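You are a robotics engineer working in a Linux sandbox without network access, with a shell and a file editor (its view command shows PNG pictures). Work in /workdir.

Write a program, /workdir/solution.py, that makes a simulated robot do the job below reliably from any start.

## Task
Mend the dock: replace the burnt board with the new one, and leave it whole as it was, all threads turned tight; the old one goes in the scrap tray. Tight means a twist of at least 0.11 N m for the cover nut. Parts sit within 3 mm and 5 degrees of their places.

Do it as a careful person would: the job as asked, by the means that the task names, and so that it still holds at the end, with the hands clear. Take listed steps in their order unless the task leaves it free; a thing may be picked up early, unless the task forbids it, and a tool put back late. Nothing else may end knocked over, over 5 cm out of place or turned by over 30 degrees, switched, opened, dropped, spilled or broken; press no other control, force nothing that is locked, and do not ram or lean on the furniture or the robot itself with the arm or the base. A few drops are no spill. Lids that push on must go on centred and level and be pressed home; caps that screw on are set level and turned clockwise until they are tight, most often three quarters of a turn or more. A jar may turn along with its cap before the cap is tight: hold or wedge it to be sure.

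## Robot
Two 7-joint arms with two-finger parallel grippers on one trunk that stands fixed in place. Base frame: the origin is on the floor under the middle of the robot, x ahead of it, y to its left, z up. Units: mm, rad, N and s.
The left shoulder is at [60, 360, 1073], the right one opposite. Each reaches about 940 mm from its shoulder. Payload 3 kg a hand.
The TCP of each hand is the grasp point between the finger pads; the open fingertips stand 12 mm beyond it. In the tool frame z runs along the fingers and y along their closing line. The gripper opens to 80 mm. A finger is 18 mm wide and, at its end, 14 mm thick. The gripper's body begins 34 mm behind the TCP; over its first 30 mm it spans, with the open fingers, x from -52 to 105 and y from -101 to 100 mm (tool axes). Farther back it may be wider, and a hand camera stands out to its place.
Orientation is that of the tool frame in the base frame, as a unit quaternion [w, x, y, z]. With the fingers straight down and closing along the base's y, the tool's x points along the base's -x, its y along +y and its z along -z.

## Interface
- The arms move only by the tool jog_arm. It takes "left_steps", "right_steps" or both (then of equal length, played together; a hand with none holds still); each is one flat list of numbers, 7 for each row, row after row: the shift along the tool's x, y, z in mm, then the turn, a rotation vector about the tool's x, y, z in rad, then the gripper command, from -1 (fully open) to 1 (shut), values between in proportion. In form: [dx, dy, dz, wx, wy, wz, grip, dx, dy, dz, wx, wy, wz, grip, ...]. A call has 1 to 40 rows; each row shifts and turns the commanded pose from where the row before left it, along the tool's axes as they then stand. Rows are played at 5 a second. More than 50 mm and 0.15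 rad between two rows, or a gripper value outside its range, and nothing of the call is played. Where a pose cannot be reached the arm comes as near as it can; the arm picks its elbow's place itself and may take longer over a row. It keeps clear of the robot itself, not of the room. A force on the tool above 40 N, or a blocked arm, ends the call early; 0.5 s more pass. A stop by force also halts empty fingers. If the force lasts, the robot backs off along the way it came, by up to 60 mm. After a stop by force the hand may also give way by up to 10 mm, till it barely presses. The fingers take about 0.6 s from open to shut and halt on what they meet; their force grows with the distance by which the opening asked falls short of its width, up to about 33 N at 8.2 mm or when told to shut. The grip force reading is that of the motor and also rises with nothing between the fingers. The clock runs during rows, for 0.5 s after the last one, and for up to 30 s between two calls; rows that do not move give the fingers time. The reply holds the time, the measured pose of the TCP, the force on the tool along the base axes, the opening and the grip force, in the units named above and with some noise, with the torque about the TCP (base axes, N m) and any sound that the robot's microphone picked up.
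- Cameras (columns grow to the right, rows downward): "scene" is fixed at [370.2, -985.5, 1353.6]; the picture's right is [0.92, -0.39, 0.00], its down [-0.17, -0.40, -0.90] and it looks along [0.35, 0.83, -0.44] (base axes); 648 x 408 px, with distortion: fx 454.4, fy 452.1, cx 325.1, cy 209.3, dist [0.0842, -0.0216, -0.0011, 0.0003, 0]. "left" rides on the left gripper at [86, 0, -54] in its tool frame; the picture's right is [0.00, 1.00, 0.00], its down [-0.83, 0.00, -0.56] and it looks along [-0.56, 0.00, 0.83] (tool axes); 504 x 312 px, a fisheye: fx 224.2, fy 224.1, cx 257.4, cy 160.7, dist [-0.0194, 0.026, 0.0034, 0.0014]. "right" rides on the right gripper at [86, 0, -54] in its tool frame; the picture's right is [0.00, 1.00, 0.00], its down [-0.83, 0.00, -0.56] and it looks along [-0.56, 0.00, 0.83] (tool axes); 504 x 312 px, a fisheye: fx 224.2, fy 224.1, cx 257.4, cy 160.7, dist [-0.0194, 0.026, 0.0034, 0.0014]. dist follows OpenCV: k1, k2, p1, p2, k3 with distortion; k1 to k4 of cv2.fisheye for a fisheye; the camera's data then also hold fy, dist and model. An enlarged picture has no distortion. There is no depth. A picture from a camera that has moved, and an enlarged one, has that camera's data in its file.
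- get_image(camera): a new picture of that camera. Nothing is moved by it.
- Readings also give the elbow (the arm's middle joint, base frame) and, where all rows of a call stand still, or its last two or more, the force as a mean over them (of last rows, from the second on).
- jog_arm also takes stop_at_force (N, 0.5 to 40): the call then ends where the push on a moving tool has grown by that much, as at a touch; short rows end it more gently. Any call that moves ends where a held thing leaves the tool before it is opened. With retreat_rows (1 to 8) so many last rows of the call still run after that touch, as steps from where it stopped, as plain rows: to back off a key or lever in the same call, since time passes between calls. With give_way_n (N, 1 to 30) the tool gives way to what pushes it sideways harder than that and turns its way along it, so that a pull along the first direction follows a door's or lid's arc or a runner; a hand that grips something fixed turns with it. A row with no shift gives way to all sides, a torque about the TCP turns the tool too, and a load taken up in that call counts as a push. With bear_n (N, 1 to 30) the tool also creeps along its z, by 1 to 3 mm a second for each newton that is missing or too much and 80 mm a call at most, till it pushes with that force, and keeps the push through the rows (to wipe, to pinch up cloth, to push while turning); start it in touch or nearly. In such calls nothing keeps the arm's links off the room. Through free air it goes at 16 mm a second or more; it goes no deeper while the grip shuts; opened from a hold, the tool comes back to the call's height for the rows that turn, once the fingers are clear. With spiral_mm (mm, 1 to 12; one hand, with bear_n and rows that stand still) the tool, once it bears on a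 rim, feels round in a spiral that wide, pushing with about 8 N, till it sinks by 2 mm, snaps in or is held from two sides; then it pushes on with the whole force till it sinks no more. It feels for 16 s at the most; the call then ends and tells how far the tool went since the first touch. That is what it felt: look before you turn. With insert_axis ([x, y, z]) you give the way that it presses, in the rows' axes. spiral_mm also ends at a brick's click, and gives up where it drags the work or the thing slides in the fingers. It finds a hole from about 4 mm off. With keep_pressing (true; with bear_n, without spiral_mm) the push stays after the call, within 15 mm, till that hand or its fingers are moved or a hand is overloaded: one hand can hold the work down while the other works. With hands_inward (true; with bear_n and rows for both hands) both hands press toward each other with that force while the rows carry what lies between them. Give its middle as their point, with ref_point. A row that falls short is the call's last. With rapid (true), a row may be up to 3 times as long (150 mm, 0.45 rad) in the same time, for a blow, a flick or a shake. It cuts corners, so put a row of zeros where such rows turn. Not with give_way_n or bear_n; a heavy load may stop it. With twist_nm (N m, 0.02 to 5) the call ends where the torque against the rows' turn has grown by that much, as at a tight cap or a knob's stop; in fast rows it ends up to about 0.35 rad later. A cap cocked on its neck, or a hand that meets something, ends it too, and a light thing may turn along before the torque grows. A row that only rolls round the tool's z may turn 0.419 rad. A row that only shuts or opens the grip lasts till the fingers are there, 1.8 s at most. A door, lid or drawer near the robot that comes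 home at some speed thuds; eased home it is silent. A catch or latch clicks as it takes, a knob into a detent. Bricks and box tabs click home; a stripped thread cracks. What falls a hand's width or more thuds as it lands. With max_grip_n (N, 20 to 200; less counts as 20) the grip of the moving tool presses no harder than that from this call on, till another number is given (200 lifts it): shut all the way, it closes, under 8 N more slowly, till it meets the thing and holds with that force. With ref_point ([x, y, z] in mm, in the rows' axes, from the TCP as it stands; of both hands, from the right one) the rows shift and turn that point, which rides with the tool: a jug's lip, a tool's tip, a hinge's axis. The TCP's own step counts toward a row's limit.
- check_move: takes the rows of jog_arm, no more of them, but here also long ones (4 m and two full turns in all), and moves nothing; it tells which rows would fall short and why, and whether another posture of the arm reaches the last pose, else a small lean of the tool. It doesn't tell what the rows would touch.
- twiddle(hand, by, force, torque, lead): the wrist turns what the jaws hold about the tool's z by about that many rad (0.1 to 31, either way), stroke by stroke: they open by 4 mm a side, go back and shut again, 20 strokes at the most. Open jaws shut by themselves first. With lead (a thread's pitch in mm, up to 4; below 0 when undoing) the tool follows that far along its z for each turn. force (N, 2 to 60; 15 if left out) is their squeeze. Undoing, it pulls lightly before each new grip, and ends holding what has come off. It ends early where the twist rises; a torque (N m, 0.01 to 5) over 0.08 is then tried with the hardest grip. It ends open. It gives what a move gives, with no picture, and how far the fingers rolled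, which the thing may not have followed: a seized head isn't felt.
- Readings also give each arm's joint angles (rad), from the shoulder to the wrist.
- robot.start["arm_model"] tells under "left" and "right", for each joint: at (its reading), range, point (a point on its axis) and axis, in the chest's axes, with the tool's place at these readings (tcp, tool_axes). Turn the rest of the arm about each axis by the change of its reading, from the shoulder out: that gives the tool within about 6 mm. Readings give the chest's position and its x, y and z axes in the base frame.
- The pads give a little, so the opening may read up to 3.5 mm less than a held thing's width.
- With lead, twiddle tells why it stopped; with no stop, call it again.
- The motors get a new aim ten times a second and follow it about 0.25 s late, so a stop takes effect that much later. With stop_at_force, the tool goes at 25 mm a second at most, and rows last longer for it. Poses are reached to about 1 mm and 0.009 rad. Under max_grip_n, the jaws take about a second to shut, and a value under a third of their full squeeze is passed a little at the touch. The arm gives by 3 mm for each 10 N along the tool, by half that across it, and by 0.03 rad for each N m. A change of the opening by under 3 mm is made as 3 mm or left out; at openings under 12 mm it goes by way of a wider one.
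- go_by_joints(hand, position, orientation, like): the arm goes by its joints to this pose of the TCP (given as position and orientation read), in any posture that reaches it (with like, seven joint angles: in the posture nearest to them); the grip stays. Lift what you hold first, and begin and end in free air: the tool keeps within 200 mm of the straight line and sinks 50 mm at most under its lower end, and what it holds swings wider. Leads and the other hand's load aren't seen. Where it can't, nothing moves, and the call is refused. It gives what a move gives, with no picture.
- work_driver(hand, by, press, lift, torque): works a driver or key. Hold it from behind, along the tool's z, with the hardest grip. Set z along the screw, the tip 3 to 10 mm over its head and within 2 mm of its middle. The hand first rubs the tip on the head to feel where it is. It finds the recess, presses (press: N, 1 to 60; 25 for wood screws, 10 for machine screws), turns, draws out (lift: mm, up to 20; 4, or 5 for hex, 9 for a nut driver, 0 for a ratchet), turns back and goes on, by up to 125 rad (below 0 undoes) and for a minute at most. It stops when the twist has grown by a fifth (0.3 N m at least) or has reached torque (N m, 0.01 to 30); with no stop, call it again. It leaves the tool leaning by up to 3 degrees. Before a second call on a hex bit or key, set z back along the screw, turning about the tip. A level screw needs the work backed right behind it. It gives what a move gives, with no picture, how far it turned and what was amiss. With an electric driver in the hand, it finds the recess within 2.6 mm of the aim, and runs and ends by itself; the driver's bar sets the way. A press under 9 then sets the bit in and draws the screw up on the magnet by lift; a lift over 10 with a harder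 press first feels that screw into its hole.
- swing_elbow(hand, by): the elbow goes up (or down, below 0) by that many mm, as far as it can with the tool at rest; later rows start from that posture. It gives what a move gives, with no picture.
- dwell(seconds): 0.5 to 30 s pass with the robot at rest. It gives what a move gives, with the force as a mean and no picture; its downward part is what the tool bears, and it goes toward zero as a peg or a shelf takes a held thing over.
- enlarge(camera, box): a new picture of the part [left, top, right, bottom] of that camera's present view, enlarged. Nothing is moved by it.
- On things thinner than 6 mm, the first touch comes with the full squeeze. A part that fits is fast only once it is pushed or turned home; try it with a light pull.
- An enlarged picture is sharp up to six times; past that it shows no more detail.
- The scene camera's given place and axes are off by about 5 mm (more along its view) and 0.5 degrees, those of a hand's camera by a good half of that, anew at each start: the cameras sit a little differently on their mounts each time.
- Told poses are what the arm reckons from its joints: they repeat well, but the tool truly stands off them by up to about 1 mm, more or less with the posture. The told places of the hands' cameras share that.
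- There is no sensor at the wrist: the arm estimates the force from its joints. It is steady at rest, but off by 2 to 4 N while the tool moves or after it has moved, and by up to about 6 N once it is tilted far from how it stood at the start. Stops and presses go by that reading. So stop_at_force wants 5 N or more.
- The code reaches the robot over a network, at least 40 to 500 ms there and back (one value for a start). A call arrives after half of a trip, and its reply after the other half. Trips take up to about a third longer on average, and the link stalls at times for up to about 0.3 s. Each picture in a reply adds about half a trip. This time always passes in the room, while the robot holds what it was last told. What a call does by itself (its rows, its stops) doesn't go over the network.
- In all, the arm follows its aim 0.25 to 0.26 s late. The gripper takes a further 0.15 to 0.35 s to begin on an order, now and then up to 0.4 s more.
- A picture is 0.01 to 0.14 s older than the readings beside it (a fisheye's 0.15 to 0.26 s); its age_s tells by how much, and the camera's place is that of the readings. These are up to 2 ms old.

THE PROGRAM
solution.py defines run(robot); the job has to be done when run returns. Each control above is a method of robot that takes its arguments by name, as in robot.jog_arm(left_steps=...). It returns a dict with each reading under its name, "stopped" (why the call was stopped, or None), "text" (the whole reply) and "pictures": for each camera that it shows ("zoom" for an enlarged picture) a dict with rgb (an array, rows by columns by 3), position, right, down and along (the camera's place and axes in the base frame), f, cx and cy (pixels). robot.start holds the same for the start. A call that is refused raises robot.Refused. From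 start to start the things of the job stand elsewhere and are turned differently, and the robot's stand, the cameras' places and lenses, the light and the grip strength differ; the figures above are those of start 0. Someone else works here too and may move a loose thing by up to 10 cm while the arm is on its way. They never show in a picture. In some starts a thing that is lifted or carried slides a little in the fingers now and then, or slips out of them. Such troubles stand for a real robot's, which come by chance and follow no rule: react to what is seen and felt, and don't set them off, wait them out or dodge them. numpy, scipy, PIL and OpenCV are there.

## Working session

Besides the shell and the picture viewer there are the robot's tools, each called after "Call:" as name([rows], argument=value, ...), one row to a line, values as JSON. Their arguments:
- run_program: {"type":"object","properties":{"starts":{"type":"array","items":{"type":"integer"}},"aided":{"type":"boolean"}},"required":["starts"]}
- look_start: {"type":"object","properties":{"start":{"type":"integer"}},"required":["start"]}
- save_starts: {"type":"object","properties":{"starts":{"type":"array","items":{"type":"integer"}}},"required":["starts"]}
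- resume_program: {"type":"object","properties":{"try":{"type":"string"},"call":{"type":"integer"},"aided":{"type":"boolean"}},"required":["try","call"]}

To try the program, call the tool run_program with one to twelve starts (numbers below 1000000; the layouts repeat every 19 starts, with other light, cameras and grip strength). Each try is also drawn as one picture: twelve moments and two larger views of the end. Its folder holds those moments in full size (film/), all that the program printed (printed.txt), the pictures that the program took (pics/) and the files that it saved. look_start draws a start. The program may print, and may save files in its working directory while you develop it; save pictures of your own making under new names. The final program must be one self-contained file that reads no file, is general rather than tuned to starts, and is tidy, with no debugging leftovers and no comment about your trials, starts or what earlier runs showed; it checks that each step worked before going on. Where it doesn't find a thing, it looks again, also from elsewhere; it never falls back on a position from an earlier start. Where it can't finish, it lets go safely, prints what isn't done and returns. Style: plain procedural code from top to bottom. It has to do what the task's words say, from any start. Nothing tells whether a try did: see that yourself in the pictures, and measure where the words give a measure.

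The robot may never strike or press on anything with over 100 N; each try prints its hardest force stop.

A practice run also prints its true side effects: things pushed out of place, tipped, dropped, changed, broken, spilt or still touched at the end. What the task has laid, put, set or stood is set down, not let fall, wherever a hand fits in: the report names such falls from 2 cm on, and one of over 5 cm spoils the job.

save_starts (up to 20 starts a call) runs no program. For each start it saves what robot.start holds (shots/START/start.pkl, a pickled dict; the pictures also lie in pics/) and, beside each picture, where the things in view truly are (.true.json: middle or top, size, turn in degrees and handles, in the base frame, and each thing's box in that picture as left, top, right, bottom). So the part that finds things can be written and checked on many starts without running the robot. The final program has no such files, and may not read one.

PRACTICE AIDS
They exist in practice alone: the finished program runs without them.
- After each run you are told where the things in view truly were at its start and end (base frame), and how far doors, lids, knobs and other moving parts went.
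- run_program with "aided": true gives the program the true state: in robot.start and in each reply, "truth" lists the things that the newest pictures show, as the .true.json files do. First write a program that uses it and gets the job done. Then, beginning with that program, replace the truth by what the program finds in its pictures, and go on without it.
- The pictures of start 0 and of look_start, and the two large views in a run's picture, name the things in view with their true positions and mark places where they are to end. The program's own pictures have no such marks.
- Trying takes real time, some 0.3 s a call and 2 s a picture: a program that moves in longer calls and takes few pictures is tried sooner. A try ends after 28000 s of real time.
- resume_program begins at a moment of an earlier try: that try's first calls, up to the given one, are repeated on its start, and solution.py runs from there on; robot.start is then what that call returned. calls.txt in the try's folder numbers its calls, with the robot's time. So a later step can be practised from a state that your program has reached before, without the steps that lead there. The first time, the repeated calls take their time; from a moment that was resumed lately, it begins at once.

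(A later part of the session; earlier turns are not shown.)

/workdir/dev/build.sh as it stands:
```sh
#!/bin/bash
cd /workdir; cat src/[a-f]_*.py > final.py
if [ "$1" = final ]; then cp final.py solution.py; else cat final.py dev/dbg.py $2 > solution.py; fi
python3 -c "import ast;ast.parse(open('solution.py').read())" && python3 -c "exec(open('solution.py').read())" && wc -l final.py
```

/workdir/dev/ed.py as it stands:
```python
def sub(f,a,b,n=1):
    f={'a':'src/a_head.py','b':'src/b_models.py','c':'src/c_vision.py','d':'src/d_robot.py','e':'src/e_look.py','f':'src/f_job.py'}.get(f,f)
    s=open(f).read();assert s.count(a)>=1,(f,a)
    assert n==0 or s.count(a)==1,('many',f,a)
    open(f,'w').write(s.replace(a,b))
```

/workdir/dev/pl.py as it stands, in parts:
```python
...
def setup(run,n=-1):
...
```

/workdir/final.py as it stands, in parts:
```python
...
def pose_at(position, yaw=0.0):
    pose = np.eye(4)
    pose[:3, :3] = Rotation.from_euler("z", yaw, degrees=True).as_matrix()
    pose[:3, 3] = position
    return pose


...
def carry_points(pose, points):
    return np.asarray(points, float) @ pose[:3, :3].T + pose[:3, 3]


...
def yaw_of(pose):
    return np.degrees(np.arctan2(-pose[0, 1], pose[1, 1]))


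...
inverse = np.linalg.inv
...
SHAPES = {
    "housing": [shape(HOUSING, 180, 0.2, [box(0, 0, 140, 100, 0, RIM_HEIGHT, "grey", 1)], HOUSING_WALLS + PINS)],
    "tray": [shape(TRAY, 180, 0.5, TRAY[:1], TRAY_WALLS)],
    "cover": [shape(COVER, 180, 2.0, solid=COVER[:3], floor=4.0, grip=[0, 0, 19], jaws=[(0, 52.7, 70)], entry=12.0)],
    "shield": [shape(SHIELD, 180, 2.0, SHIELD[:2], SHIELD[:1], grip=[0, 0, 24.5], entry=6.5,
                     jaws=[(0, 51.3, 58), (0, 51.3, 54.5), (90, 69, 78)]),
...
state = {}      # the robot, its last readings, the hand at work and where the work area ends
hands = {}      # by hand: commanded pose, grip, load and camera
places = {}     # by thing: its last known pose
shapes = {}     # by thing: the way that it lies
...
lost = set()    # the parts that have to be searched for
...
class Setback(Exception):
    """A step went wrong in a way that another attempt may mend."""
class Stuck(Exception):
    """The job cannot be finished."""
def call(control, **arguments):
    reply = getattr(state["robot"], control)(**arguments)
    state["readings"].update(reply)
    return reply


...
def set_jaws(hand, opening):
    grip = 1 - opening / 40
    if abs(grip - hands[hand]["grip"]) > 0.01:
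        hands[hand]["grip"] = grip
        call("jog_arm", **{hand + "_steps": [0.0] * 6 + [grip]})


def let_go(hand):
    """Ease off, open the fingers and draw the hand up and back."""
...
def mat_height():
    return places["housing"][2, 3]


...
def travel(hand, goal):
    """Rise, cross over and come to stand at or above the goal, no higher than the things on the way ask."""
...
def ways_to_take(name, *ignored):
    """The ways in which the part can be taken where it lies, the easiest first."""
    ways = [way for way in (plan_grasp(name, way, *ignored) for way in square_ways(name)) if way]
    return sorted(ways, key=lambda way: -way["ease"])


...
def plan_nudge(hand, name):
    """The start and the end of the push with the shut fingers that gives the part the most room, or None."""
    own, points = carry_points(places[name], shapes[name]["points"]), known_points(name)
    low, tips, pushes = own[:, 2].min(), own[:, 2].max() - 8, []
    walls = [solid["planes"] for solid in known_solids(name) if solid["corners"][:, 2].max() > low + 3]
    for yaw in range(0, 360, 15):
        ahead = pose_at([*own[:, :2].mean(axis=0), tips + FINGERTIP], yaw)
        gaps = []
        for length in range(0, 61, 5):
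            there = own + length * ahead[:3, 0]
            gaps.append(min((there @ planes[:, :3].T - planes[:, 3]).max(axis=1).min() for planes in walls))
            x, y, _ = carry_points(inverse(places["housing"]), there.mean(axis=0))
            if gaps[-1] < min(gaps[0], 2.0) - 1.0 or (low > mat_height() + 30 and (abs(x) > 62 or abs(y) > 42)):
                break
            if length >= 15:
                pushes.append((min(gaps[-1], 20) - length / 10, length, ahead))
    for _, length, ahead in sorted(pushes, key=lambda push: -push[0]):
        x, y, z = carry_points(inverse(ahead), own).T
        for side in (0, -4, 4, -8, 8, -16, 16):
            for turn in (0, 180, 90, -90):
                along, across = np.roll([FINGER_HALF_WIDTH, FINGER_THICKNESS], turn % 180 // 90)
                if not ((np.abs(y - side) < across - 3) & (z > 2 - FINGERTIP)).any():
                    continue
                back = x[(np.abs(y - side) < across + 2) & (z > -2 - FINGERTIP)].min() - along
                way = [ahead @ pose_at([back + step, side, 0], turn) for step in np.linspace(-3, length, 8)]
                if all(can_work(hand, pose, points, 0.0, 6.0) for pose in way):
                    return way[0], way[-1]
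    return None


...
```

Call:
run_program(starts=[74,75,76,77], aided=true)

```text
start 74: the program ran to its end; ended at 573 s after 102 calls; force stops 0; side effects: none; picture: runs/038_start74/film.png
truly, at the start (base frame, mm): dock housing middle [670.0, 168.0, 881.0], turned -95.0 degrees; new board middle [723.0, 297.0, 871.0], turned 40.0 degrees; dock cover middle [670.0, 168.0, 904.0], turned -95.0 degrees; cover nut middle [674.0, 224.0, 902.0], turned -95.0 degrees; cover nut middle [665.0, 112.0, 902.0], turned -95.0 degrees; scrap tray top [673.0, 1.0, 862.0], turned -93.0 degrees; scrap tray middle [673.0, 1.0, 870.0], turned -93.0 degrees; dock leaflet middle [686.0, -315.0, 983.0], turned -95.0 degrees; foam pad middle [690.0, 328.0, 862.0], turned -93.0 degrees; repair mat middle [682.0, 169.0, 854.0], turned -93.0 degrees
truly, at the end (base frame, mm): dock housing middle [669.0, 168.0, 881.0], turned -95.0 degrees; new board middle [723.0, 297.0, 871.0], turned 41.0 degrees; dock cover middle [669.0, 168.0, 904.0], turned -95.0 degrees; cover nut middle [659.0, 249.0, 863.0], turned -30.0 degrees; cover nut middle [662.0, 170.0, 905.0], turned -69.0 degrees; scrap tray top [674.0, 1.0, 862.0], turned -93.0 degrees; dock leaflet middle [686.0, -315.0, 983.0], turned -95.0 degrees
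truly, parts that move: escape key switch slides from 0 (shut) to 0 (open) mm: -0 at the start, -0 to -0 on the way, -0 at the end; tilde key switch slides from 0 (shut) to 0 (open) mm: -0 at the start, -0 to -0 on the way, -0 at the end; rewind key switch slides from 0 (shut) to 0 (open) mm: -0 at the start, -0 to -0 on the way, -0 at the end; tab key switch slides from 0 (shut) to 0 (open) mm: -0 at the start, -0 to -0 on the way, -0 at the end; menu key switch slides from 0 (shut) to 0 (open) mm: -0 at the start, -0 to -0 on the way, -0 at the end; quote key switch slides from 0 (shut) to 0 (open) mm: -0 at the start, -0 to -0 on the way, -0 at the end; up key switch slides from 0 (shut) to 0 (open) mm: -0 at the start, -0 to -0 on the way, -0 at the end; quieter key switch slides from 0 (shut) to 0 (open) mm: -0 at the start, -0 to -0 on the way, -0 at the end
DROP ('left nut', ('unscrew', 'left nut')) row 5 at 653.4 262.1 916.4 y64.5 t0.2 c47
Setback: the left nut slipped out of the fingers.
DROP ('right nut', ('unscrew', 'right nut')) row 5 at 649.9 190.8 935.3 y65.1 t0.4 c78
Setback: the right nut slipped out of the fingers.
Stopped: no hand can take the right nut where it lies. Not done: unscrew the right nut; lift off the cover; lift off the shield; scrap the burnt board; fit the new board; put back the shield; put back the cover; tighten the left nut; tighten the right nut; check the scrap tray.
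real 1160

start 75: the program ran to its end; ended at 1619 s after 478 calls; force stops 0; side effects: none; picture: runs/038_start75/film.png
truly, at the start (base frame, mm): dock housing middle [617.0, -7.0, 881.0], turned -84.0 degrees; new board middle [584.0, 159.0, 872.0], turned 159.0 degrees; dock cover middle [617.0, -7.0, 904.0], turned -84.0 degrees; cover nut middle [611.0, 49.0, 902.0], turned -84.0 degrees; cover nut middle [623.0, -62.0, 902.0], turned -84.0 degrees; scrap tray top [616.0, -155.0, 862.0], turned -89.0 degrees; foam pad middle [608.0, 172.0, 862.0], turned -89.0 degrees; scrap tray middle [616.0, -155.0, 870.0], turned -89.0 degrees; repair mat middle [612.0, 13.0, 854.0], turned -89.0 degrees; dock leaflet middle [645.0, -481.0, 983.0], turned -92.0 degrees; printed spacer block middle [820.0, 250.0, 857.0], turned -85.0 degrees; needle file middle [781.0, 9.0, 855.0], turned -90.0 degrees
truly, at the end (base frame, mm): dock housing middle [615.0, -6.0, 881.0], turned -83.0 degrees; dock cover middle [615.0, -6.0, 904.0], turned -83.0 degrees; cover nut middle [609.0, 49.0, 902.0], turned -99.0 degrees; cover nut middle [622.0, -62.0, 902.0], turned -114.0 degrees; burnt board middle [625.0, -160.0, 870.0], turned -90.0 degrees; scrap tray top [616.0, -155.0, 862.0], turned -89.0 degrees; dock leaflet middle [645.0, -481.0, 983.0], turned -92.0 degrees
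truly, parts that move: escape key switch slides from 0 (shut) to 0 (open) mm: -0 at the start, -0 to -0 on the way, -0 at the end; tilde key switch slides from 0 (shut) to 0 (open) mm: -0 at the start, -0 to -0 on the way, -0 at the end; rewind key switch slides from 0 (shut) to 0 (open) mm: -0 at the start, -0 to -0 on the way, -0 at the end; tab key switch slides from 0 (shut) to 0 (open) mm: -0 at the start, -0 to -0 on the way, -0 at the end; quote key switch slides from 0 (shut) to 0 (open) mm: -0 at the start, -0 to -0 on the way, -0 at the end; function key switch slides from 0 (shut) to 0 (open) mm: -0 at the start, -0 to -0 on the way, -0 at the end; shift key switch slides from 0 (shut) to 0 (open) mm: -0 at the start, -0 to -0 on the way, -0 at the end; menu key switch slides from 0 (shut) to 0 (open) mm: -0 at the start, -0 to -0 on the way, -0 at the end
DROP ('left nut', ('unscrew', 'left nut')) row 5 at 645.0 105.4 911.4 y27.9 t0.2 c49
Setback: the left nut slipped out of the fingers.
DROP ('right nut', ('unscrew', 'right nut')) row 12 at 701.4 25.4 885.4 y21.0 t0.3 c83
Setback: the right nut slipped out of the fingers.
DROP ('shield', ('set_aside', 'shield')) row 8 at 644.7 83.2 943.3 y-83.8 t0.5 c136
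Setback: the shield slipped out of the fingers.
DROP ('left nut', ('screw_on', 'left nut')) row 5 at 614.9 49.4 926.0 y-90.2 t0.1 c315
Setback: the left nut slipped out of the fingers.
DROP ('right nut', ('screw_on', 'right nut')) row 4 at 679.9 84.1 886.7 y-0.1 t3.1 c415
Setback: the right nut slipped out of the fingers.
The dock is mended.
real 2750

start 76: the program ran to its end; ended at 1204 s after 387 calls; force stops 0; side effects: dock lid on the floor; picture: runs/038_start76/film.png
truly, at the start (base frame, mm): dock housing middle [756.0, 119.0, 881.0], turned -96.0 degrees; new board middle [849.0, 306.0, 866.0], turned 170.0 degrees; dock cover middle [756.0, 119.0, 904.0], turned -96.0 degrees; cover nut middle [762.0, 175.0, 902.0], turned -96.0 degrees; cover nut middle [749.0, 64.0, 902.0], turned -96.0 degrees; scrap tray top [764.0, -65.0, 862.0], turned -91.0 degrees; scrap tray middle [764.0, -65.0, 870.0], turned -91.0 degrees; dock leaflet middle [783.0, -472.0, 983.0], turned -88.0 degrees; foam pad middle [767.0, 263.0, 862.0], turned -91.0 degrees; repair mat middle [765.0, 103.0, 854.0], turned -91.0 degrees
truly, at the end (base frame, mm): dock housing middle [755.0, 120.0, 881.0], turned -96.0 degrees; shield can middle [755.0, 119.0, 876.0], turned -97.0 degrees; dock cover middle [961.0, 304.0, 11.0], turned 148.0 degrees; cover nut middle [702.0, 269.0, 863.0], turned -133.0 degrees; cover nut middle [707.0, 223.0, 863.0], turned -144.0 degrees; burnt board middle [755.0, -67.0, 870.0], turned 93.0 degrees; scrap tray top [764.0, -65.0, 862.0], turned -91.0 degrees; dock leaflet middle [783.0, -472.0, 983.0], turned -88.0 degrees
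truly, parts that move: escape key switch slides from 0 (shut) to 0 (open) mm: -0 at the start, -0 to -0 on the way, -0 at the end; tilde key switch slides from 0 (shut) to 0 (open) mm: -0 at the start, -0 to -0 on the way, -0 at the end; rewind key switch slides from 0 (shut) to 0 (open) mm: -0 at the start, -0 to -0 on the way, -0 at the end; tab key switch slides from 0 (shut) to 0 (open) mm: -0 at the start, -0 to -0 on the way, -0 at the end; menu key switch slides from 0 (shut) to 0 (open) mm: -0 at the start, -0 to -0 on the way, -0 at the end; quote key switch slides from 0 (shut) to 0 (open) mm: -0 at the start, -0 to -0 on the way, -0 at the end; up key switch slides from 0 (shut) to 0 (open) mm: -0 at the start, -0 to -0 on the way, -0 at the end; quieter key switch slides from 0 (shut) to 0 (open) mm: -0 at the start, -0 to -0 on the way, -0 at the end
DROP ('left nut', ('unscrew', 'left nut')) row 16 at 709.3 224.9 915.5 y-37.6 t0.3 c50
Setback: the left nut slipped out of the fingers.
DROP ('right nut', ('unscrew', 'right nut')) row 21 at 706.7 221.7 884.2 y-44.8 t0.0 c89
Setback: the right nut slipped out of the fingers.
Setback: the burnt board slipped out of the fingers.
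Setback: the burnt board slipped out of the fingers.
DROP ('new board', ('fit', 'new board')) row 3 at 825.0 256.3 892.5 y16.4 t0.3 c270
Setback: the new board slipped out of the fingers.
DROP ('cover', ('fit', 'cover')) row 24 at 753.4 150.3 936.6 y-95.9 t0.3 c358
Setback: the cover slipped out of the fingers.
Stopped: no hand can take the cover where it lies. Not done: put back the cover; tighten the left nut; tighten the right nut; check the scrap tray.
real 2002

start 77: the program ran to its end; ended at 1674 s after 532 calls; force stops 0; side effects: none; picture: runs/038_start77/film.png
truly, at the start (base frame, mm): dock housing middle [653.0, 141.0, 881.0], turned -95.0 degrees; new board middle [640.0, 359.0, 866.0], turned -21.0 degrees; dock cover middle [653.0, 141.0, 904.0], turned -95.0 degrees; cover nut middle [658.0, 196.0, 902.0], turned -95.0 degrees; cover nut middle [648.0, 85.0, 902.0], turned -95.0 degrees; scrap tray top [611.0, -26.0, 862.0], turned -152.0 degrees; foam pad middle [633.0, 287.0, 862.0], turned -90.0 degrees; scrap tray middle [611.0, -26.0, 870.0], turned -152.0 degrees; dock leaflet middle [629.0, -429.0, 983.0], turned -89.0 degrees; repair mat middle [634.0, 127.0, 854.0], turned -90.0 degrees; front panel middle [880.0, 17.0, 856.0], turned -86.0 degrees; printed spacer block middle [820.0, 350.0, 857.0], turned -85.0 degrees; soldering iron cord middle [901.0, -347.0, 857.0]; trackpad module middle [901.0, 20.0, 863.0], turned -48.0 degrees; antistatic zip bag middle [919.0, 16.0, 857.0], turned -86.0 degrees; brass tip cleaner middle [930.0, -370.0, 870.0], turned -90.0 degrees
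truly, at the end (base frame, mm): dock housing middle [650.0, 141.0, 881.0], turned -96.0 degrees; dock cover middle [650.0, 140.0, 904.0], turned -96.0 degrees; cover nut middle [656.0, 196.0, 902.0], turned -136.0 degrees; cover nut middle [644.0, 85.0, 902.0], turned -95.0 degrees; burnt board middle [607.0, -28.0, 870.0], turned -104.0 degrees; scrap tray top [612.0, -26.0, 862.0], turned -152.0 degrees; dock leaflet middle [629.0, -429.0, 983.0], turned -89.0 degrees; foam pad middle [633.0, 287.0, 862.0], turned -90.0 degrees
truly, parts that move: tilde key switch slides from 0 (shut) to 0 (open) mm: -0 at the start, -0 to -0 on the way, -0 at the end; escape key switch slides from 0 (shut) to 0 (open) mm: -0 at the start, -0 to -0 on the way, -0 at the end; quote key switch slides from 0 (shut) to 0 (open) mm: -0 at the start, -0 to -0 on the way, -0 at the end; function key switch slides from 0 (shut) to 0 (open) mm: -0 at the start, -0 to -0 on the way, -0 at the end; tab key switch slides from 0 (shut) to 0 (open) mm: -0 at the start, -0 to -0 on the way, -0 at the end; rewind key switch slides from 0 (shut) to 0 (open) mm: -0 at the start, -0 to -0 on the way, -0 at the end; menu key switch slides from 0 (shut) to 0 (open) mm: -0 at the start, -0 to -0 on the way, -0 at the end; one key switch slides from 0 (shut) to 0 (open) mm: -0 at the start, -0 to -0 on the way, -0 at the end
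Setback: the left nut slipped out of the fingers.
DROP ('right nut', ('unscrew', 'right nut')) row 6 at 599.2 86.1 917.5 y49.3 t0.6 c80
Setback: the right nut slipped out of the fingers.
Setback: the cover slipped out of the fingers.
Setback: the shield slipped out of the fingers.
DROP ('new board', ('fit', 'new board')) row 22 at 653.9 143.8 916.3 y-95.5 t0.4 c266
Setback: the new board slipped out of the fingers.
Setback: the shield lies otherwise than planned for.
Setback: the cover slipped out of the fingers.
The dock is mended.
real 2877
```

```bash
cd /workdir && dev/build.sh final && cp -r src dev/src_v7
```

```text
1898 final.py
```

```bash
cd /workdir && grep -n "DROP" runs/038_start74/log.txt runs/038_start76/log.txt | cut -c1-120 | tail -7; echo; awk '/DROP \(.right nut/{p=1} p' runs/038_start74/log.txt | cut -c1-140 | head -24; echo ......; awk '/DROP \(.cover/{p=1} p' runs/038_start76/log.txt | cut -c1-140 | head -40
```

```text
runs/038_start74/log.txt:33:DROP ('left nut', ('unscrew', 'left nut')) row 5 at 653.4 262.1 916.4 y64.5 t0.2 c47
runs/038_start74/log.txt:54:DROP ('right nut', ('unscrew', 'right nut')) row 5 at 649.9 190.8 935.3 y65.1 t0.4 c78
runs/038_start76/log.txt:34:DROP ('left nut', ('unscrew', 'left nut')) row 16 at 709.3 224.9 915.5 y-37.6 t0.3 c50
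runs/038_start76/log.txt:57:DROP ('right nut', ('unscrew', 'right nut')) row 21 at 706.7 221.7 884.2 y-44.8 t0.0 c89
runs/038_start76/log.txt:159:DROP ('new board', ('fit', 'new board')) row 3 at 825.0 256.3 892.5 y16.4 t0.3 c270
runs/038_start76/log.txt:218:DROP ('cover', ('fit', 'cover')) row 24 at 753.4 150.3 936.6 y-95.9 t0.3 c358

DROP ('right nut', ('unscrew', 'right nut')) row 5 at 649.9 190.8 935.3 y65.1 t0.4 c78
 518.1   TRUTH [{'centre': [659.0, 249.0, 863.0], 'yaw': -30.0, 'tilt': 0}, {'centre': [662.0, 170.0, 905.0], 'yaw': -69.0, 'tilt': 90}]
Setback: the right nut slipped out of the fingers.
 521.3 > search left right nut [649.85 190.73 858.47] c81 q3=-0.35
 526.3  identify v28 right nut [693.85 166.73 870.47] [855.47 870.47 894.47] -> (0.53, left nut#2, [671.6 169.2 889.1 y-35.7 t0.3])
 526.3  identify v29 right nut [663.85 168.73 894.47] [855.47 870.47 894.47] -> (0.59, left nut#2, [669.4 169.2 890.6 y16.1 t0.9])
 526.3  identify v30 right nut [789.85 300.73 894.47] [855.47 870.47 894.47] -> (0.61, left nut, [767.6 293.2 908.5 y0.9 t31.4])
 526.3  identify v31 right nut [773.85 148.73 894.47] [855.47 870.47 894.47] -> (0.40, left nut#2, [779.9 152.0 896.8 y-96.0 t0.4])
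 526.3  identify v32 right nut [525.85  52.73 894.47] [855.47 870.47 894.47] -> (0.46, left nut#2, [533.6 39.1 876.5 y0.9 t15.5])
 543.3  identify v33+34 right nut [767.65 293.25 908.5 ] [850.47 858.47 866.47 874.47 885.47 897.47] -> (0.00, left nut, None)
 552.4  identify v35+36 right nut [669.42 169.16 890.63] [850.47 858.47 866.47 874.47 885.47 897.47] -> (0.53, left nut#2, [661.3 170.2 898.
 560.1   fit v37 cover 668.2 168.5 893.4 y-94.6 t0.6 s0.87
 560.1 > unscrew right nut c99 q3=-0.01
 560.1  > set_aside right nut c99 q3=-0.01
 562.5     fit v38 cover 668.2 168.2 893.7 y-94.6 t0.6 s0.88
 562.5   > make_room right nut c101 q3=-0.00
 562.5    > nudge right nut c101 q3=-0.00
 562.5     plan_nudge left right nut -> None
Stopped: no hand can take the right nut where it lies. Not done: unscrew the right nut; lift off the cover; lift off the shield; scrap the b
 562.5 > park left c101 q3=-0.00
......
DROP ('cover', ('fit', 'cover')) row 24 at 753.4 150.3 936.6 y-95.9 t0.3 c358
1135.8   SOUND heard thud
1135.8   TRUTH [{'centre': [961.0, 304.0, 11.0], 'yaw': 148.0, 'tilt': 0}]
Setback: the cover slipped out of the fingers.
1139.2 > search left cover [753.36 150.14 859.1 ] c361 q3=0.38
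1168.6  identify v112 cover [968.62 -28.   871.1 ] [856.1 871.1 895.1] -> (0.64, cover, [1003.7 -48.0 843.0 y95.8 t1.7])
1168.6  identify v113 cover [1038.62   -0.    871.1 ] [856.1 871.1 895.1] -> (0.55, cover, [1046.4 -6.4 869.8 y94.2 t0.8])
1179.2  identify v114+115 cover [1003.73  -47.95  843.01] [851.1 859.1 867.1 875.1 886.1 898.1] -> (0.64, cover, [988.7 -39.2 860.6 y93.8 t3
1184.7   fit v116 housing 754.6 120.1 858.9 y-95.9 t0.3 s0.96
1184.7 > fit cover c382 q3=0.34
1187.0    fit v117 housing 754.6 120.1 858.9 y-95.9 t0.3 s0.95
1187.0  > make_room cover c384 q3=0.34
1187.0   > nudge cover c384 q3=0.34
1187.0    > park left c384 q3=0.34
1198.3    plan_nudge right cover -> None
Stopped: no hand can take the cover where it lies. Not done: put back the cover; tighten the left nut; tighten the right nut; check the scra
1198.3 > park right c386 q3=0.48
```

```bash
cd /workdir && cat dev/pl.py | head -30 && grep -o "identify v35+36.*" runs/038_start74/log.txt | cut -c95-200
```

```text
# planning sandbox: load(run, n) sets places/hands
import sys
exec(open('/workdir/dev/vt.py').read())
for f in ('d_robot','e_look','f_job'): exec(open(f'/workdir/src/{f}.py').read())
def setup(run,n=-1):
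    meta=runviews(run);m=meta[n]
    places.clear();places.update(m['places']);shapes.update({k:SHAPES[k][i] for k,i in m['shapes'].items()})
    for h in SIDES: hands[h]=dict(shoulder=np.array([60,360*SIDES[h],1073.]),aim=m['pose'],load=None)
    state.update({'working':m['hand'],'right end':min(places['tray'][1,3]-84,places['housing'][1,3]-170)})
    seats.update({"cover": pose_at([0, 0, RIM_HEIGHT]), "shield": pose_at([0, 0, 4.8]),"burnt board": pose_at([0, 0, 10]),"new board": pose_at([0, 0, 10]), "left nut": pose_at([-STUD_X, 0, COVER_TOP]),"right nut": pose_at([STUD_X, 0, COVER_TOP])})
    ns=[k['n'] for k in meta[:m['n']+1] if 'zoom' not in k['file']][-2:]
    V=[mv(meta[k]) for k in ns];globals()['overview']=lambda *a,**k:(V.append(V.pop(0)),V[0])[1]
    globals()['use']=lambda h:h
    map_ground('left');return meta
> (0.53, left nut#2, [661.3 170.2 898.3 y24.8 t0.6])
```

```bash
cd /workdir && cat > /tmp/n1.py <<'EOF'
exec(open('/workdir/dev/pl.py').read())
import time
setup('038_start74')
name='right nut';print(places[name][:3,3].round(1),yaw_of(places[name]),[s is shapes[name] for s in SHAPES[name]])
print('local',carry_points(inverse(places['cover']),places[name][:3,3]).round(1),'found',plan_nudge('left',name) is not None)
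rng=np.random.default_rng(1);H=places['housing'].copy();P0=dict(places)
res={}
for trial in range(int(sys.argv[1])):
    T=pose_at(H[:3,3],rng.uniform(-8,12))@pose_at(-H[:3,3])
    for k in ('housing','cover','shield','burnt board'): places[k]=T@P0[k]
    i=rng.choice([0,1,2,2,3]);shapes[name]=SHAPES[name][i];yaw=rng.uniform(0,360)
    ys=carry_points(pose_at([0,0,0],yaw),shapes[name]['points'])[:,1]
    lo,hi=-14.5-ys.min(),14.5-ys.max();y=rng.choice([lo-1,hi+1,rng.uniform(lo,hi)])
    places[name]=places['cover']@pose_at([rng.uniform(-30,30),y,4.3],yaw)
    r='take' if ways_to_take(name) else 'nudge' if plan_nudge('left',name) else 'NONE'
    res.setdefault(i,[]).append(r)
for i in sorted(res): print(i,{r:res[i].count(r) for r in set(res[i])})
EOF
time OMP_NUM_THREADS=1 timeout 550 python3 /tmp/n1.py 40
```

```text
[661.3 170.2 898.3] 24.800652750467805 [False, False, True, False]
local [-1.4 -7.2  4.9] found False
0 {'take': 5, 'nudge': 3}
1 {'take': 6}
2 {'take': 5, 'nudge': 12}
3 {'take': 2, 'nudge': 7}
real	2m5.465s
user	2m4.428s
sys	0m0.073s
```

```bash
cd /workdir && cat > /tmp/e13.py <<'EOF'
exec(open('dev/ed.py').read())
sub('f', '''    for yaw in range(0, 360, 15):
        ahead =''', '''    for yaw in yaw_of(places["housing"]) + np.arange(0, 360, 15):
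        ahead =''')
sub('f', '''for side in (0, -4, 4, -8, 8, -16, 16):''', '''for side in (0, -3, 3, -6, 6, -9, 9, -16, 16):''')
EOF
python3 /tmp/e13.py && sed -i 's/rng.choice(\[lo-1,hi+1,rng.uniform(lo,hi)\])/rng.choice([lo-rng.uniform(0,3.5),hi+rng.uniform(0,3.5),rng.uniform(lo,hi)])/' /tmp/n1.py && OMP_NUM_THREADS=1 timeout 550 python3 /tmp/n1.py 60
cat > dev/drop2.py <<'EOF'


# ---- development: drop the nuts between the cover's ribs, and stop once both lie aside
_sd=set_down;_once=set()
def set_down(hand,spot):
    own=hands[hand];name=own['load']
    if name.endswith('nut') and name not in _once:
        _once.add(name);rng=np.random.default_rng(int(state['readings']['clock']*10))
        p=carry_points(places['cover'],[rng.uniform(-15,15),rng.uniform(-9,9),22+10+13.5])
        travel(hand,pose_at(p,yaw_of(own['aim'])));set_jaws(hand,30);print('DROP',name)
        r=call('get_image',camera=hand);T=r['truth'];T=T.get('things',[]) if isinstance(T,dict) else T
        print([(x['centre'],x['tilt']) for x in T if x.get('name')=='cover nut'])
        let_go(hand);places[name]=pose_at([*places[name][:2,3],mat_height()]);lost.add(name)
        raise Setback('dropped')
    _sd(hand,spot)
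_att=attempts
def attempts(step,name):
    if name=='cover': raise Stuck('end of the test')
    _att(step,name)
EOF
dev/build.sh dbg dev/drop2.py
```

```text
[661.3 170.2 898.3] 24.800652750467805 [False, False, True, False]
local [-1.4 -7.2  4.9] found True
0 {'nudge': 3, 'take': 13}
1 {'nudge': 1, 'take': 6}
2 {'nudge': 17, 'take': 6}
3 {'nudge': 12, 'take': 2}
1898 final.py
```

Call:
run_program(starts=[74,78,79,82], aided=true)

```text
start 74: the program ran to its end; ended at 699 s after 159 calls; force stops 0; side effects: none; picture: runs/039_start74/film.png
truly, at the start (base frame, mm): dock housing middle [670.0, 168.0, 881.0], turned -95.0 degrees; new board middle [723.0, 297.0, 871.0], turned 40.0 degrees; dock cover middle [670.0, 168.0, 904.0], turned -95.0 degrees; cover nut middle [674.0, 224.0, 902.0], turned -95.0 degrees; cover nut middle [665.0, 112.0, 902.0], turned -95.0 degrees; scrap tray top [673.0, 1.0, 862.0], turned -93.0 degrees; scrap tray middle [673.0, 1.0, 870.0], turned -93.0 degrees; dock leaflet middle [686.0, -315.0, 983.0], turned -95.0 degrees; foam pad middle [690.0, 328.0, 862.0], turned -93.0 degrees; repair mat middle [682.0, 169.0, 854.0], turned -93.0 degrees
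truly, at the end (base frame, mm): dock housing middle [669.0, 169.0, 881.0], turned -95.0 degrees; new board middle [722.0, 297.0, 871.0], turned 41.0 degrees; dock cover middle [669.0, 169.0, 904.0], turned -94.0 degrees; cover nut middle [634.0, 314.0, 866.0], turned 30.0 degrees; cover nut middle [598.0, 30.0, 863.0], turned -179.0 degrees; scrap tray top [674.0, 1.0, 862.0], turned -93.0 degrees; dock leaflet middle [686.0, -315.0, 983.0], turned -95.0 degrees; foam pad middle [689.0, 328.0, 862.0], turned -94.0 degrees
truly, parts that move: escape key switch slides from 0 (shut) to 0 (open) mm: -0 at the start, -0 to -0 on the way, -0 at the end; tilde key switch slides from 0 (shut) to 0 (open) mm: -0 at the start, -0 to -0 on the way, -0 at the end; rewind key switch slides from 0 (shut) to 0 (open) mm: -0 at the start, -0 to -0 on the way, -0 at the end; tab key switch slides from 0 (shut) to 0 (open) mm: -0 at the start, -0 to -0 on the way, -0 at the end; menu key switch slides from 0 (shut) to 0 (open) mm: -0 at the start, -0 to -0 on the way, -0 at the end; quote key switch slides from 0 (shut) to 0 (open) mm: -0 at the start, -0 to -0 on the way, -0 at the end; up key switch slides from 0 (shut) to 0 (open) mm: -0 at the start, -0 to -0 on the way, -0 at the end; quieter key switch slides from 0 (shut) to 0 (open) mm: -0 at the start, -0 to -0 on the way, -0 at the end
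DROP left nut
[([675.0, 161.0, 905.0], 40), ([665.0, 113.0, 902.0], 0)]
Setback: dropped.
DROP right nut
[([634.0, 314.0, 866.0], 45), ([671.0, 165.0, 902.0], 180)]
Setback: dropped.
Stopped: end of the test. Not done: lift off the cover; lift off the shield; scrap the burnt board; fit the new board; put back the shield; put back the cover; tighten the left nut; tighten the right nut; check the scrap tray.
real 982

start 78: the program ran to its end; ended at 732 s after 175 calls; force stops 0; side effects: none; picture: runs/039_start78/film.png
truly, at the start (base frame, mm): dock housing middle [640.0, -55.0, 881.0], turned -97.0 degrees; new board middle [698.0, 86.0, 866.0], turned -105.0 degrees; dock cover middle [640.0, -55.0, 904.0], turned -97.0 degrees; cover nut middle [647.0, 1.0, 902.0], turned -97.0 degrees; cover nut middle [634.0, -110.0, 902.0], turned -97.0 degrees; scrap tray top [626.0, -210.0, 862.0], turned -95.0 degrees; scrap tray middle [626.0, -210.0, 870.0], turned -95.0 degrees; foam pad middle [654.0, 117.0, 862.0], turned -95.0 degrees; printed spacer block middle [820.0, 200.0, 857.0], turned -85.0 degrees; repair mat middle [640.0, -43.0, 854.0], turned -95.0 degrees; cover glass middle [820.0, 360.0, 851.0], turned -94.0 degrees; dock leaflet middle [634.0, -588.0, 983.0], turned -94.0 degrees; needle file middle [781.0, -41.0, 855.0], turned -90.0 degrees
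truly, at the end (base frame, mm): dock housing middle [640.0, -55.0, 881.0], turned -97.0 degrees; new board middle [699.0, 86.0, 866.0], turned -105.0 degrees; dock cover middle [640.0, -55.0, 904.0], turned -96.0 degrees; cover nut middle [563.0, -35.0, 866.0], turned 90.0 degrees; cover nut middle [601.0, 89.0, 866.0], turned -92.0 degrees; scrap tray top [626.0, -210.0, 862.0], turned -95.0 degrees; dock leaflet middle [634.0, -588.0, 983.0], turned -94.0 degrees
truly, parts that move: quote key switch slides from 0 (shut) to 0 (open) mm: -0 at the start, -0 to -0 on the way, -0 at the end; function key switch slides from 0 (shut) to 0 (open) mm: -0 at the start, -0 to -0 on the way, -0 at the end; tilde key switch slides from 0 (shut) to 0 (open) mm: -0 at the start, -0 to -0 on the way, -0 at the end; tab key switch slides from 0 (shut) to 0 (open) mm: -0 at the start, -0 to -0 on the way, -0 at the end; shift key switch slides from 0 (shut) to 0 (open) mm: -0 at the start, -0 to -0 on the way, -0 at the end; escape key switch slides from 0 (shut) to 0 (open) mm: -0 at the start, -0 to -0 on the way, -0 at the end; one key switch slides from 0 (shut) to 0 (open) mm: -0 at the start, -0 to -0 on the way, -0 at the end; a key switch slides from 0 (shut) to 0 (open) mm: -0 at the start, -0 to -0 on the way, -0 at the end
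DROP left nut
[([646.0, -57.0, 905.0], 90), ([634.0, -110.0, 902.0], 0)]
Setback: dropped.
Setback: the left nut lies otherwise than planned for.
DROP right nut
[([563.0, -35.0, 866.0], 90), ([641.0, -54.0, 905.0], 90)]
Setback: dropped.
Stopped: end of the test. Not done: lift off the cover; lift off the shield; scrap the burnt board; fit the new board; put back the shield; put back the cover; tighten the left nut; tighten the right nut; check the scrap tray.
real 978

start 79: the program ran to its end; ended at 673 s after 156 calls; force stops 0; side effects: none; picture: runs/039_start79/film.png
truly, at the start (base frame, mm): dock housing middle [744.0, 137.0, 881.0], turned -85.0 degrees; new board middle [788.0, 355.0, 866.0], turned 14.0 degrees; dock cover middle [744.0, 137.0, 904.0], turned -85.0 degrees; cover nut middle [739.0, 193.0, 902.0], turned -85.0 degrees; cover nut middle [749.0, 81.0, 902.0], turned -85.0 degrees; scrap tray top [746.0, -9.0, 862.0], turned 179.0 degrees; dock leaflet middle [721.0, -356.0, 983.0], turned -89.0 degrees; foam pad middle [723.0, 290.0, 862.0], turned -88.0 degrees; scrap tray middle [746.0, -9.0, 870.0], turned 179.0 degrees; repair mat middle [728.0, 130.0, 854.0], turned -88.0 degrees
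truly, at the end (base frame, mm): dock housing middle [750.0, 137.0, 881.0], turned -86.0 degrees; new board middle [789.0, 355.0, 866.0], turned 14.0 degrees; dock cover middle [750.0, 137.0, 904.0], turned -86.0 degrees; cover nut middle [648.0, 136.0, 863.0], turned 12.0 degrees; cover nut middle [666.0, 196.0, 863.0], turned -4.0 degrees; scrap tray top [747.0, -9.0, 862.0], turned 179.0 degrees; dock leaflet middle [721.0, -356.0, 983.0], turned -89.0 degrees
truly, parts that move: function key switch slides from 0 (shut) to 0 (open) mm: -0 at the start, -0 to -0 on the way, -0 at the end; quote key switch slides from 0 (shut) to 0 (open) mm: -0 at the start, -0 to -0 on the way, -0 at the end; tilde key switch slides from 0 (shut) to 0 (open) mm: -0 at the start, -0 to -0 on the way, -0 at the end; shift key switch slides from 0 (shut) to 0 (open) mm: -0 at the start, -0 to -0 on the way, -0 at the end; tab key switch slides from 0 (shut) to 0 (open) mm: -0 at the start, -0 to -0 on the way, -0 at the end; escape key switch slides from 0 (shut) to 0 (open) mm: -0 at the start, -0 to -0 on the way, -0 at the end; a key switch slides from 0 (shut) to 0 (open) mm: -0 at the start, -0 to -0 on the way, -0 at the end; one key switch slides from 0 (shut) to 0 (open) mm: -0 at the start, -0 to -0 on the way, -0 at the end
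DROP left nut
[([743.0, 134.0, 902.0], 0), ([749.0, 82.0, 902.0], 0)]
Setback: dropped.
DROP right nut
[([648.0, 136.0, 863.0], 0), ([752.0, 142.0, 902.0], 0)]
Setback: dropped.
Stopped: end of the test. Not done: lift off the cover; lift off the shield; scrap the burnt board; fit the new board; put back the shield; put back the cover; tighten the left nut; tighten the right nut; check the scrap tray.
real 911

start 82: the program ran to its end; ended at 709 s after 176 calls; force stops 0; side effects: none; picture: runs/039_start82/film.png
truly, at the start (base frame, mm): dock housing middle [674.0, 34.0, 881.0], turned -93.0 degrees; new board middle [774.0, -8.0, 864.0], turned -166.0 degrees; dock cover middle [674.0, 34.0, 904.0], turned -93.0 degrees; cover nut middle [677.0, 90.0, 902.0], turned -93.0 degrees; cover nut middle [671.0, -22.0, 902.0], turned -93.0 degrees; scrap tray top [720.0, -134.0, 862.0], turned 61.0 degrees; foam pad middle [689.0, 162.0, 862.0], turned -94.0 degrees; scrap tray middle [720.0, -134.0, 870.0], turned 61.0 degrees; repair mat middle [676.0, 2.0, 854.0], turned -94.0 degrees; dock leaflet middle [681.0, -497.0, 983.0], turned -89.0 degrees; printed spacer block middle [870.0, 250.0, 857.0], turned -85.0 degrees; needle file middle [831.0, 9.0, 855.0], turned -90.0 degrees; cover glass middle [870.0, 410.0, 851.0], turned -94.0 degrees
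truly, at the end (base frame, mm): dock housing middle [678.0, 34.0, 881.0], turned -95.0 degrees; new board middle [776.0, -8.0, 864.0], turned -167.0 degrees; dock cover middle [678.0, 34.0, 904.0], turned -95.0 degrees; cover nut middle [602.0, 58.0, 866.0], turned 91.0 degrees; cover nut middle [745.0, 172.0, 863.0], turned -35.0 degrees; scrap tray top [720.0, -134.0, 862.0], turned 61.0 degrees; dock leaflet middle [681.0, -497.0, 983.0], turned -89.0 degrees
truly, parts that move: escape key switch slides from 0 (shut) to 0 (open) mm: -0 at the start, -0 to -0 on the way, -0 at the end; tilde key switch slides from 0 (shut) to 0 (open) mm: -0 at the start, -0 to -0 on the way, -0 at the end; tab key switch slides from 0 (shut) to 0 (open) mm: -0 at the start, -0 to -0 on the way, -0 at the end; quote key switch slides from 0 (shut) to 0 (open) mm: -0 at the start, -0 to -0 on the way, -0 at the end; rewind key switch slides from 0 (shut) to 0 (open) mm: -0 at the start, -0 to -0 on the way, -0 at the end; shift key switch slides from 0 (shut) to 0 (open) mm: -0 at the start, -0 to -0 on the way, -0 at the end; function key switch slides from 0 (shut) to 0 (open) mm: -0 at the start, -0 to -0 on the way, -0 at the end; a key switch slides from 0 (shut) to 0 (open) mm: -0 at the start, -0 to -0 on the way, -0 at the end
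DROP left nut
[([670.0, 67.0, 905.0], 90), ([671.0, -22.0, 902.0], 0)]
Setback: dropped.
DROP right nut
[([602.0, 58.0, 866.0], 90), ([679.0, 20.0, 902.0], 0)]
Setback: dropped.
Stopped: end of the test. Not done: lift off the cover; lift off the shield; scrap the burnt board; fit the new board; put back the shield; put back the cover; tighten the left nut; tighten the right nut; check the scrap tray.
real 1002
```

```bash
cd /workdir && dev/build.sh final && cp -r src dev/src_v8
```

```text
1898 final.py
```

```bash
cd /workdir && cmp final.py solution.py && diff dev/final_run034.py solution.py; grep -c "development\|truth" solution.py; awk 'length>120' solution.py | wc -l
```

```text
1421a1422
>         locate(hand, name)
1483c1484
<     for yaw in range(0, 360, 15):
---
>     for yaw in yaw_of(places["housing"]) + np.arange(0, 360, 15):
1496c1497
<         for side in (0, -4, 4, -8, 8, -16, 16):
---
>         for side in (0, -3, 3, -6, 6, -9, 9, -16, 16):
1837,1838c1838,1839
<     """Run a step until it reports that it is done, first finding whatever has gone astray."""
<     for _ in range(12):
---
>     """Run a step until it reports that it is done. Before a repeat, find what has gone astray and measure the dock."""
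>     for repeat in range(12):
1841a1843,1844
>             if repeat:
>                 locate_dock()
0
0
```

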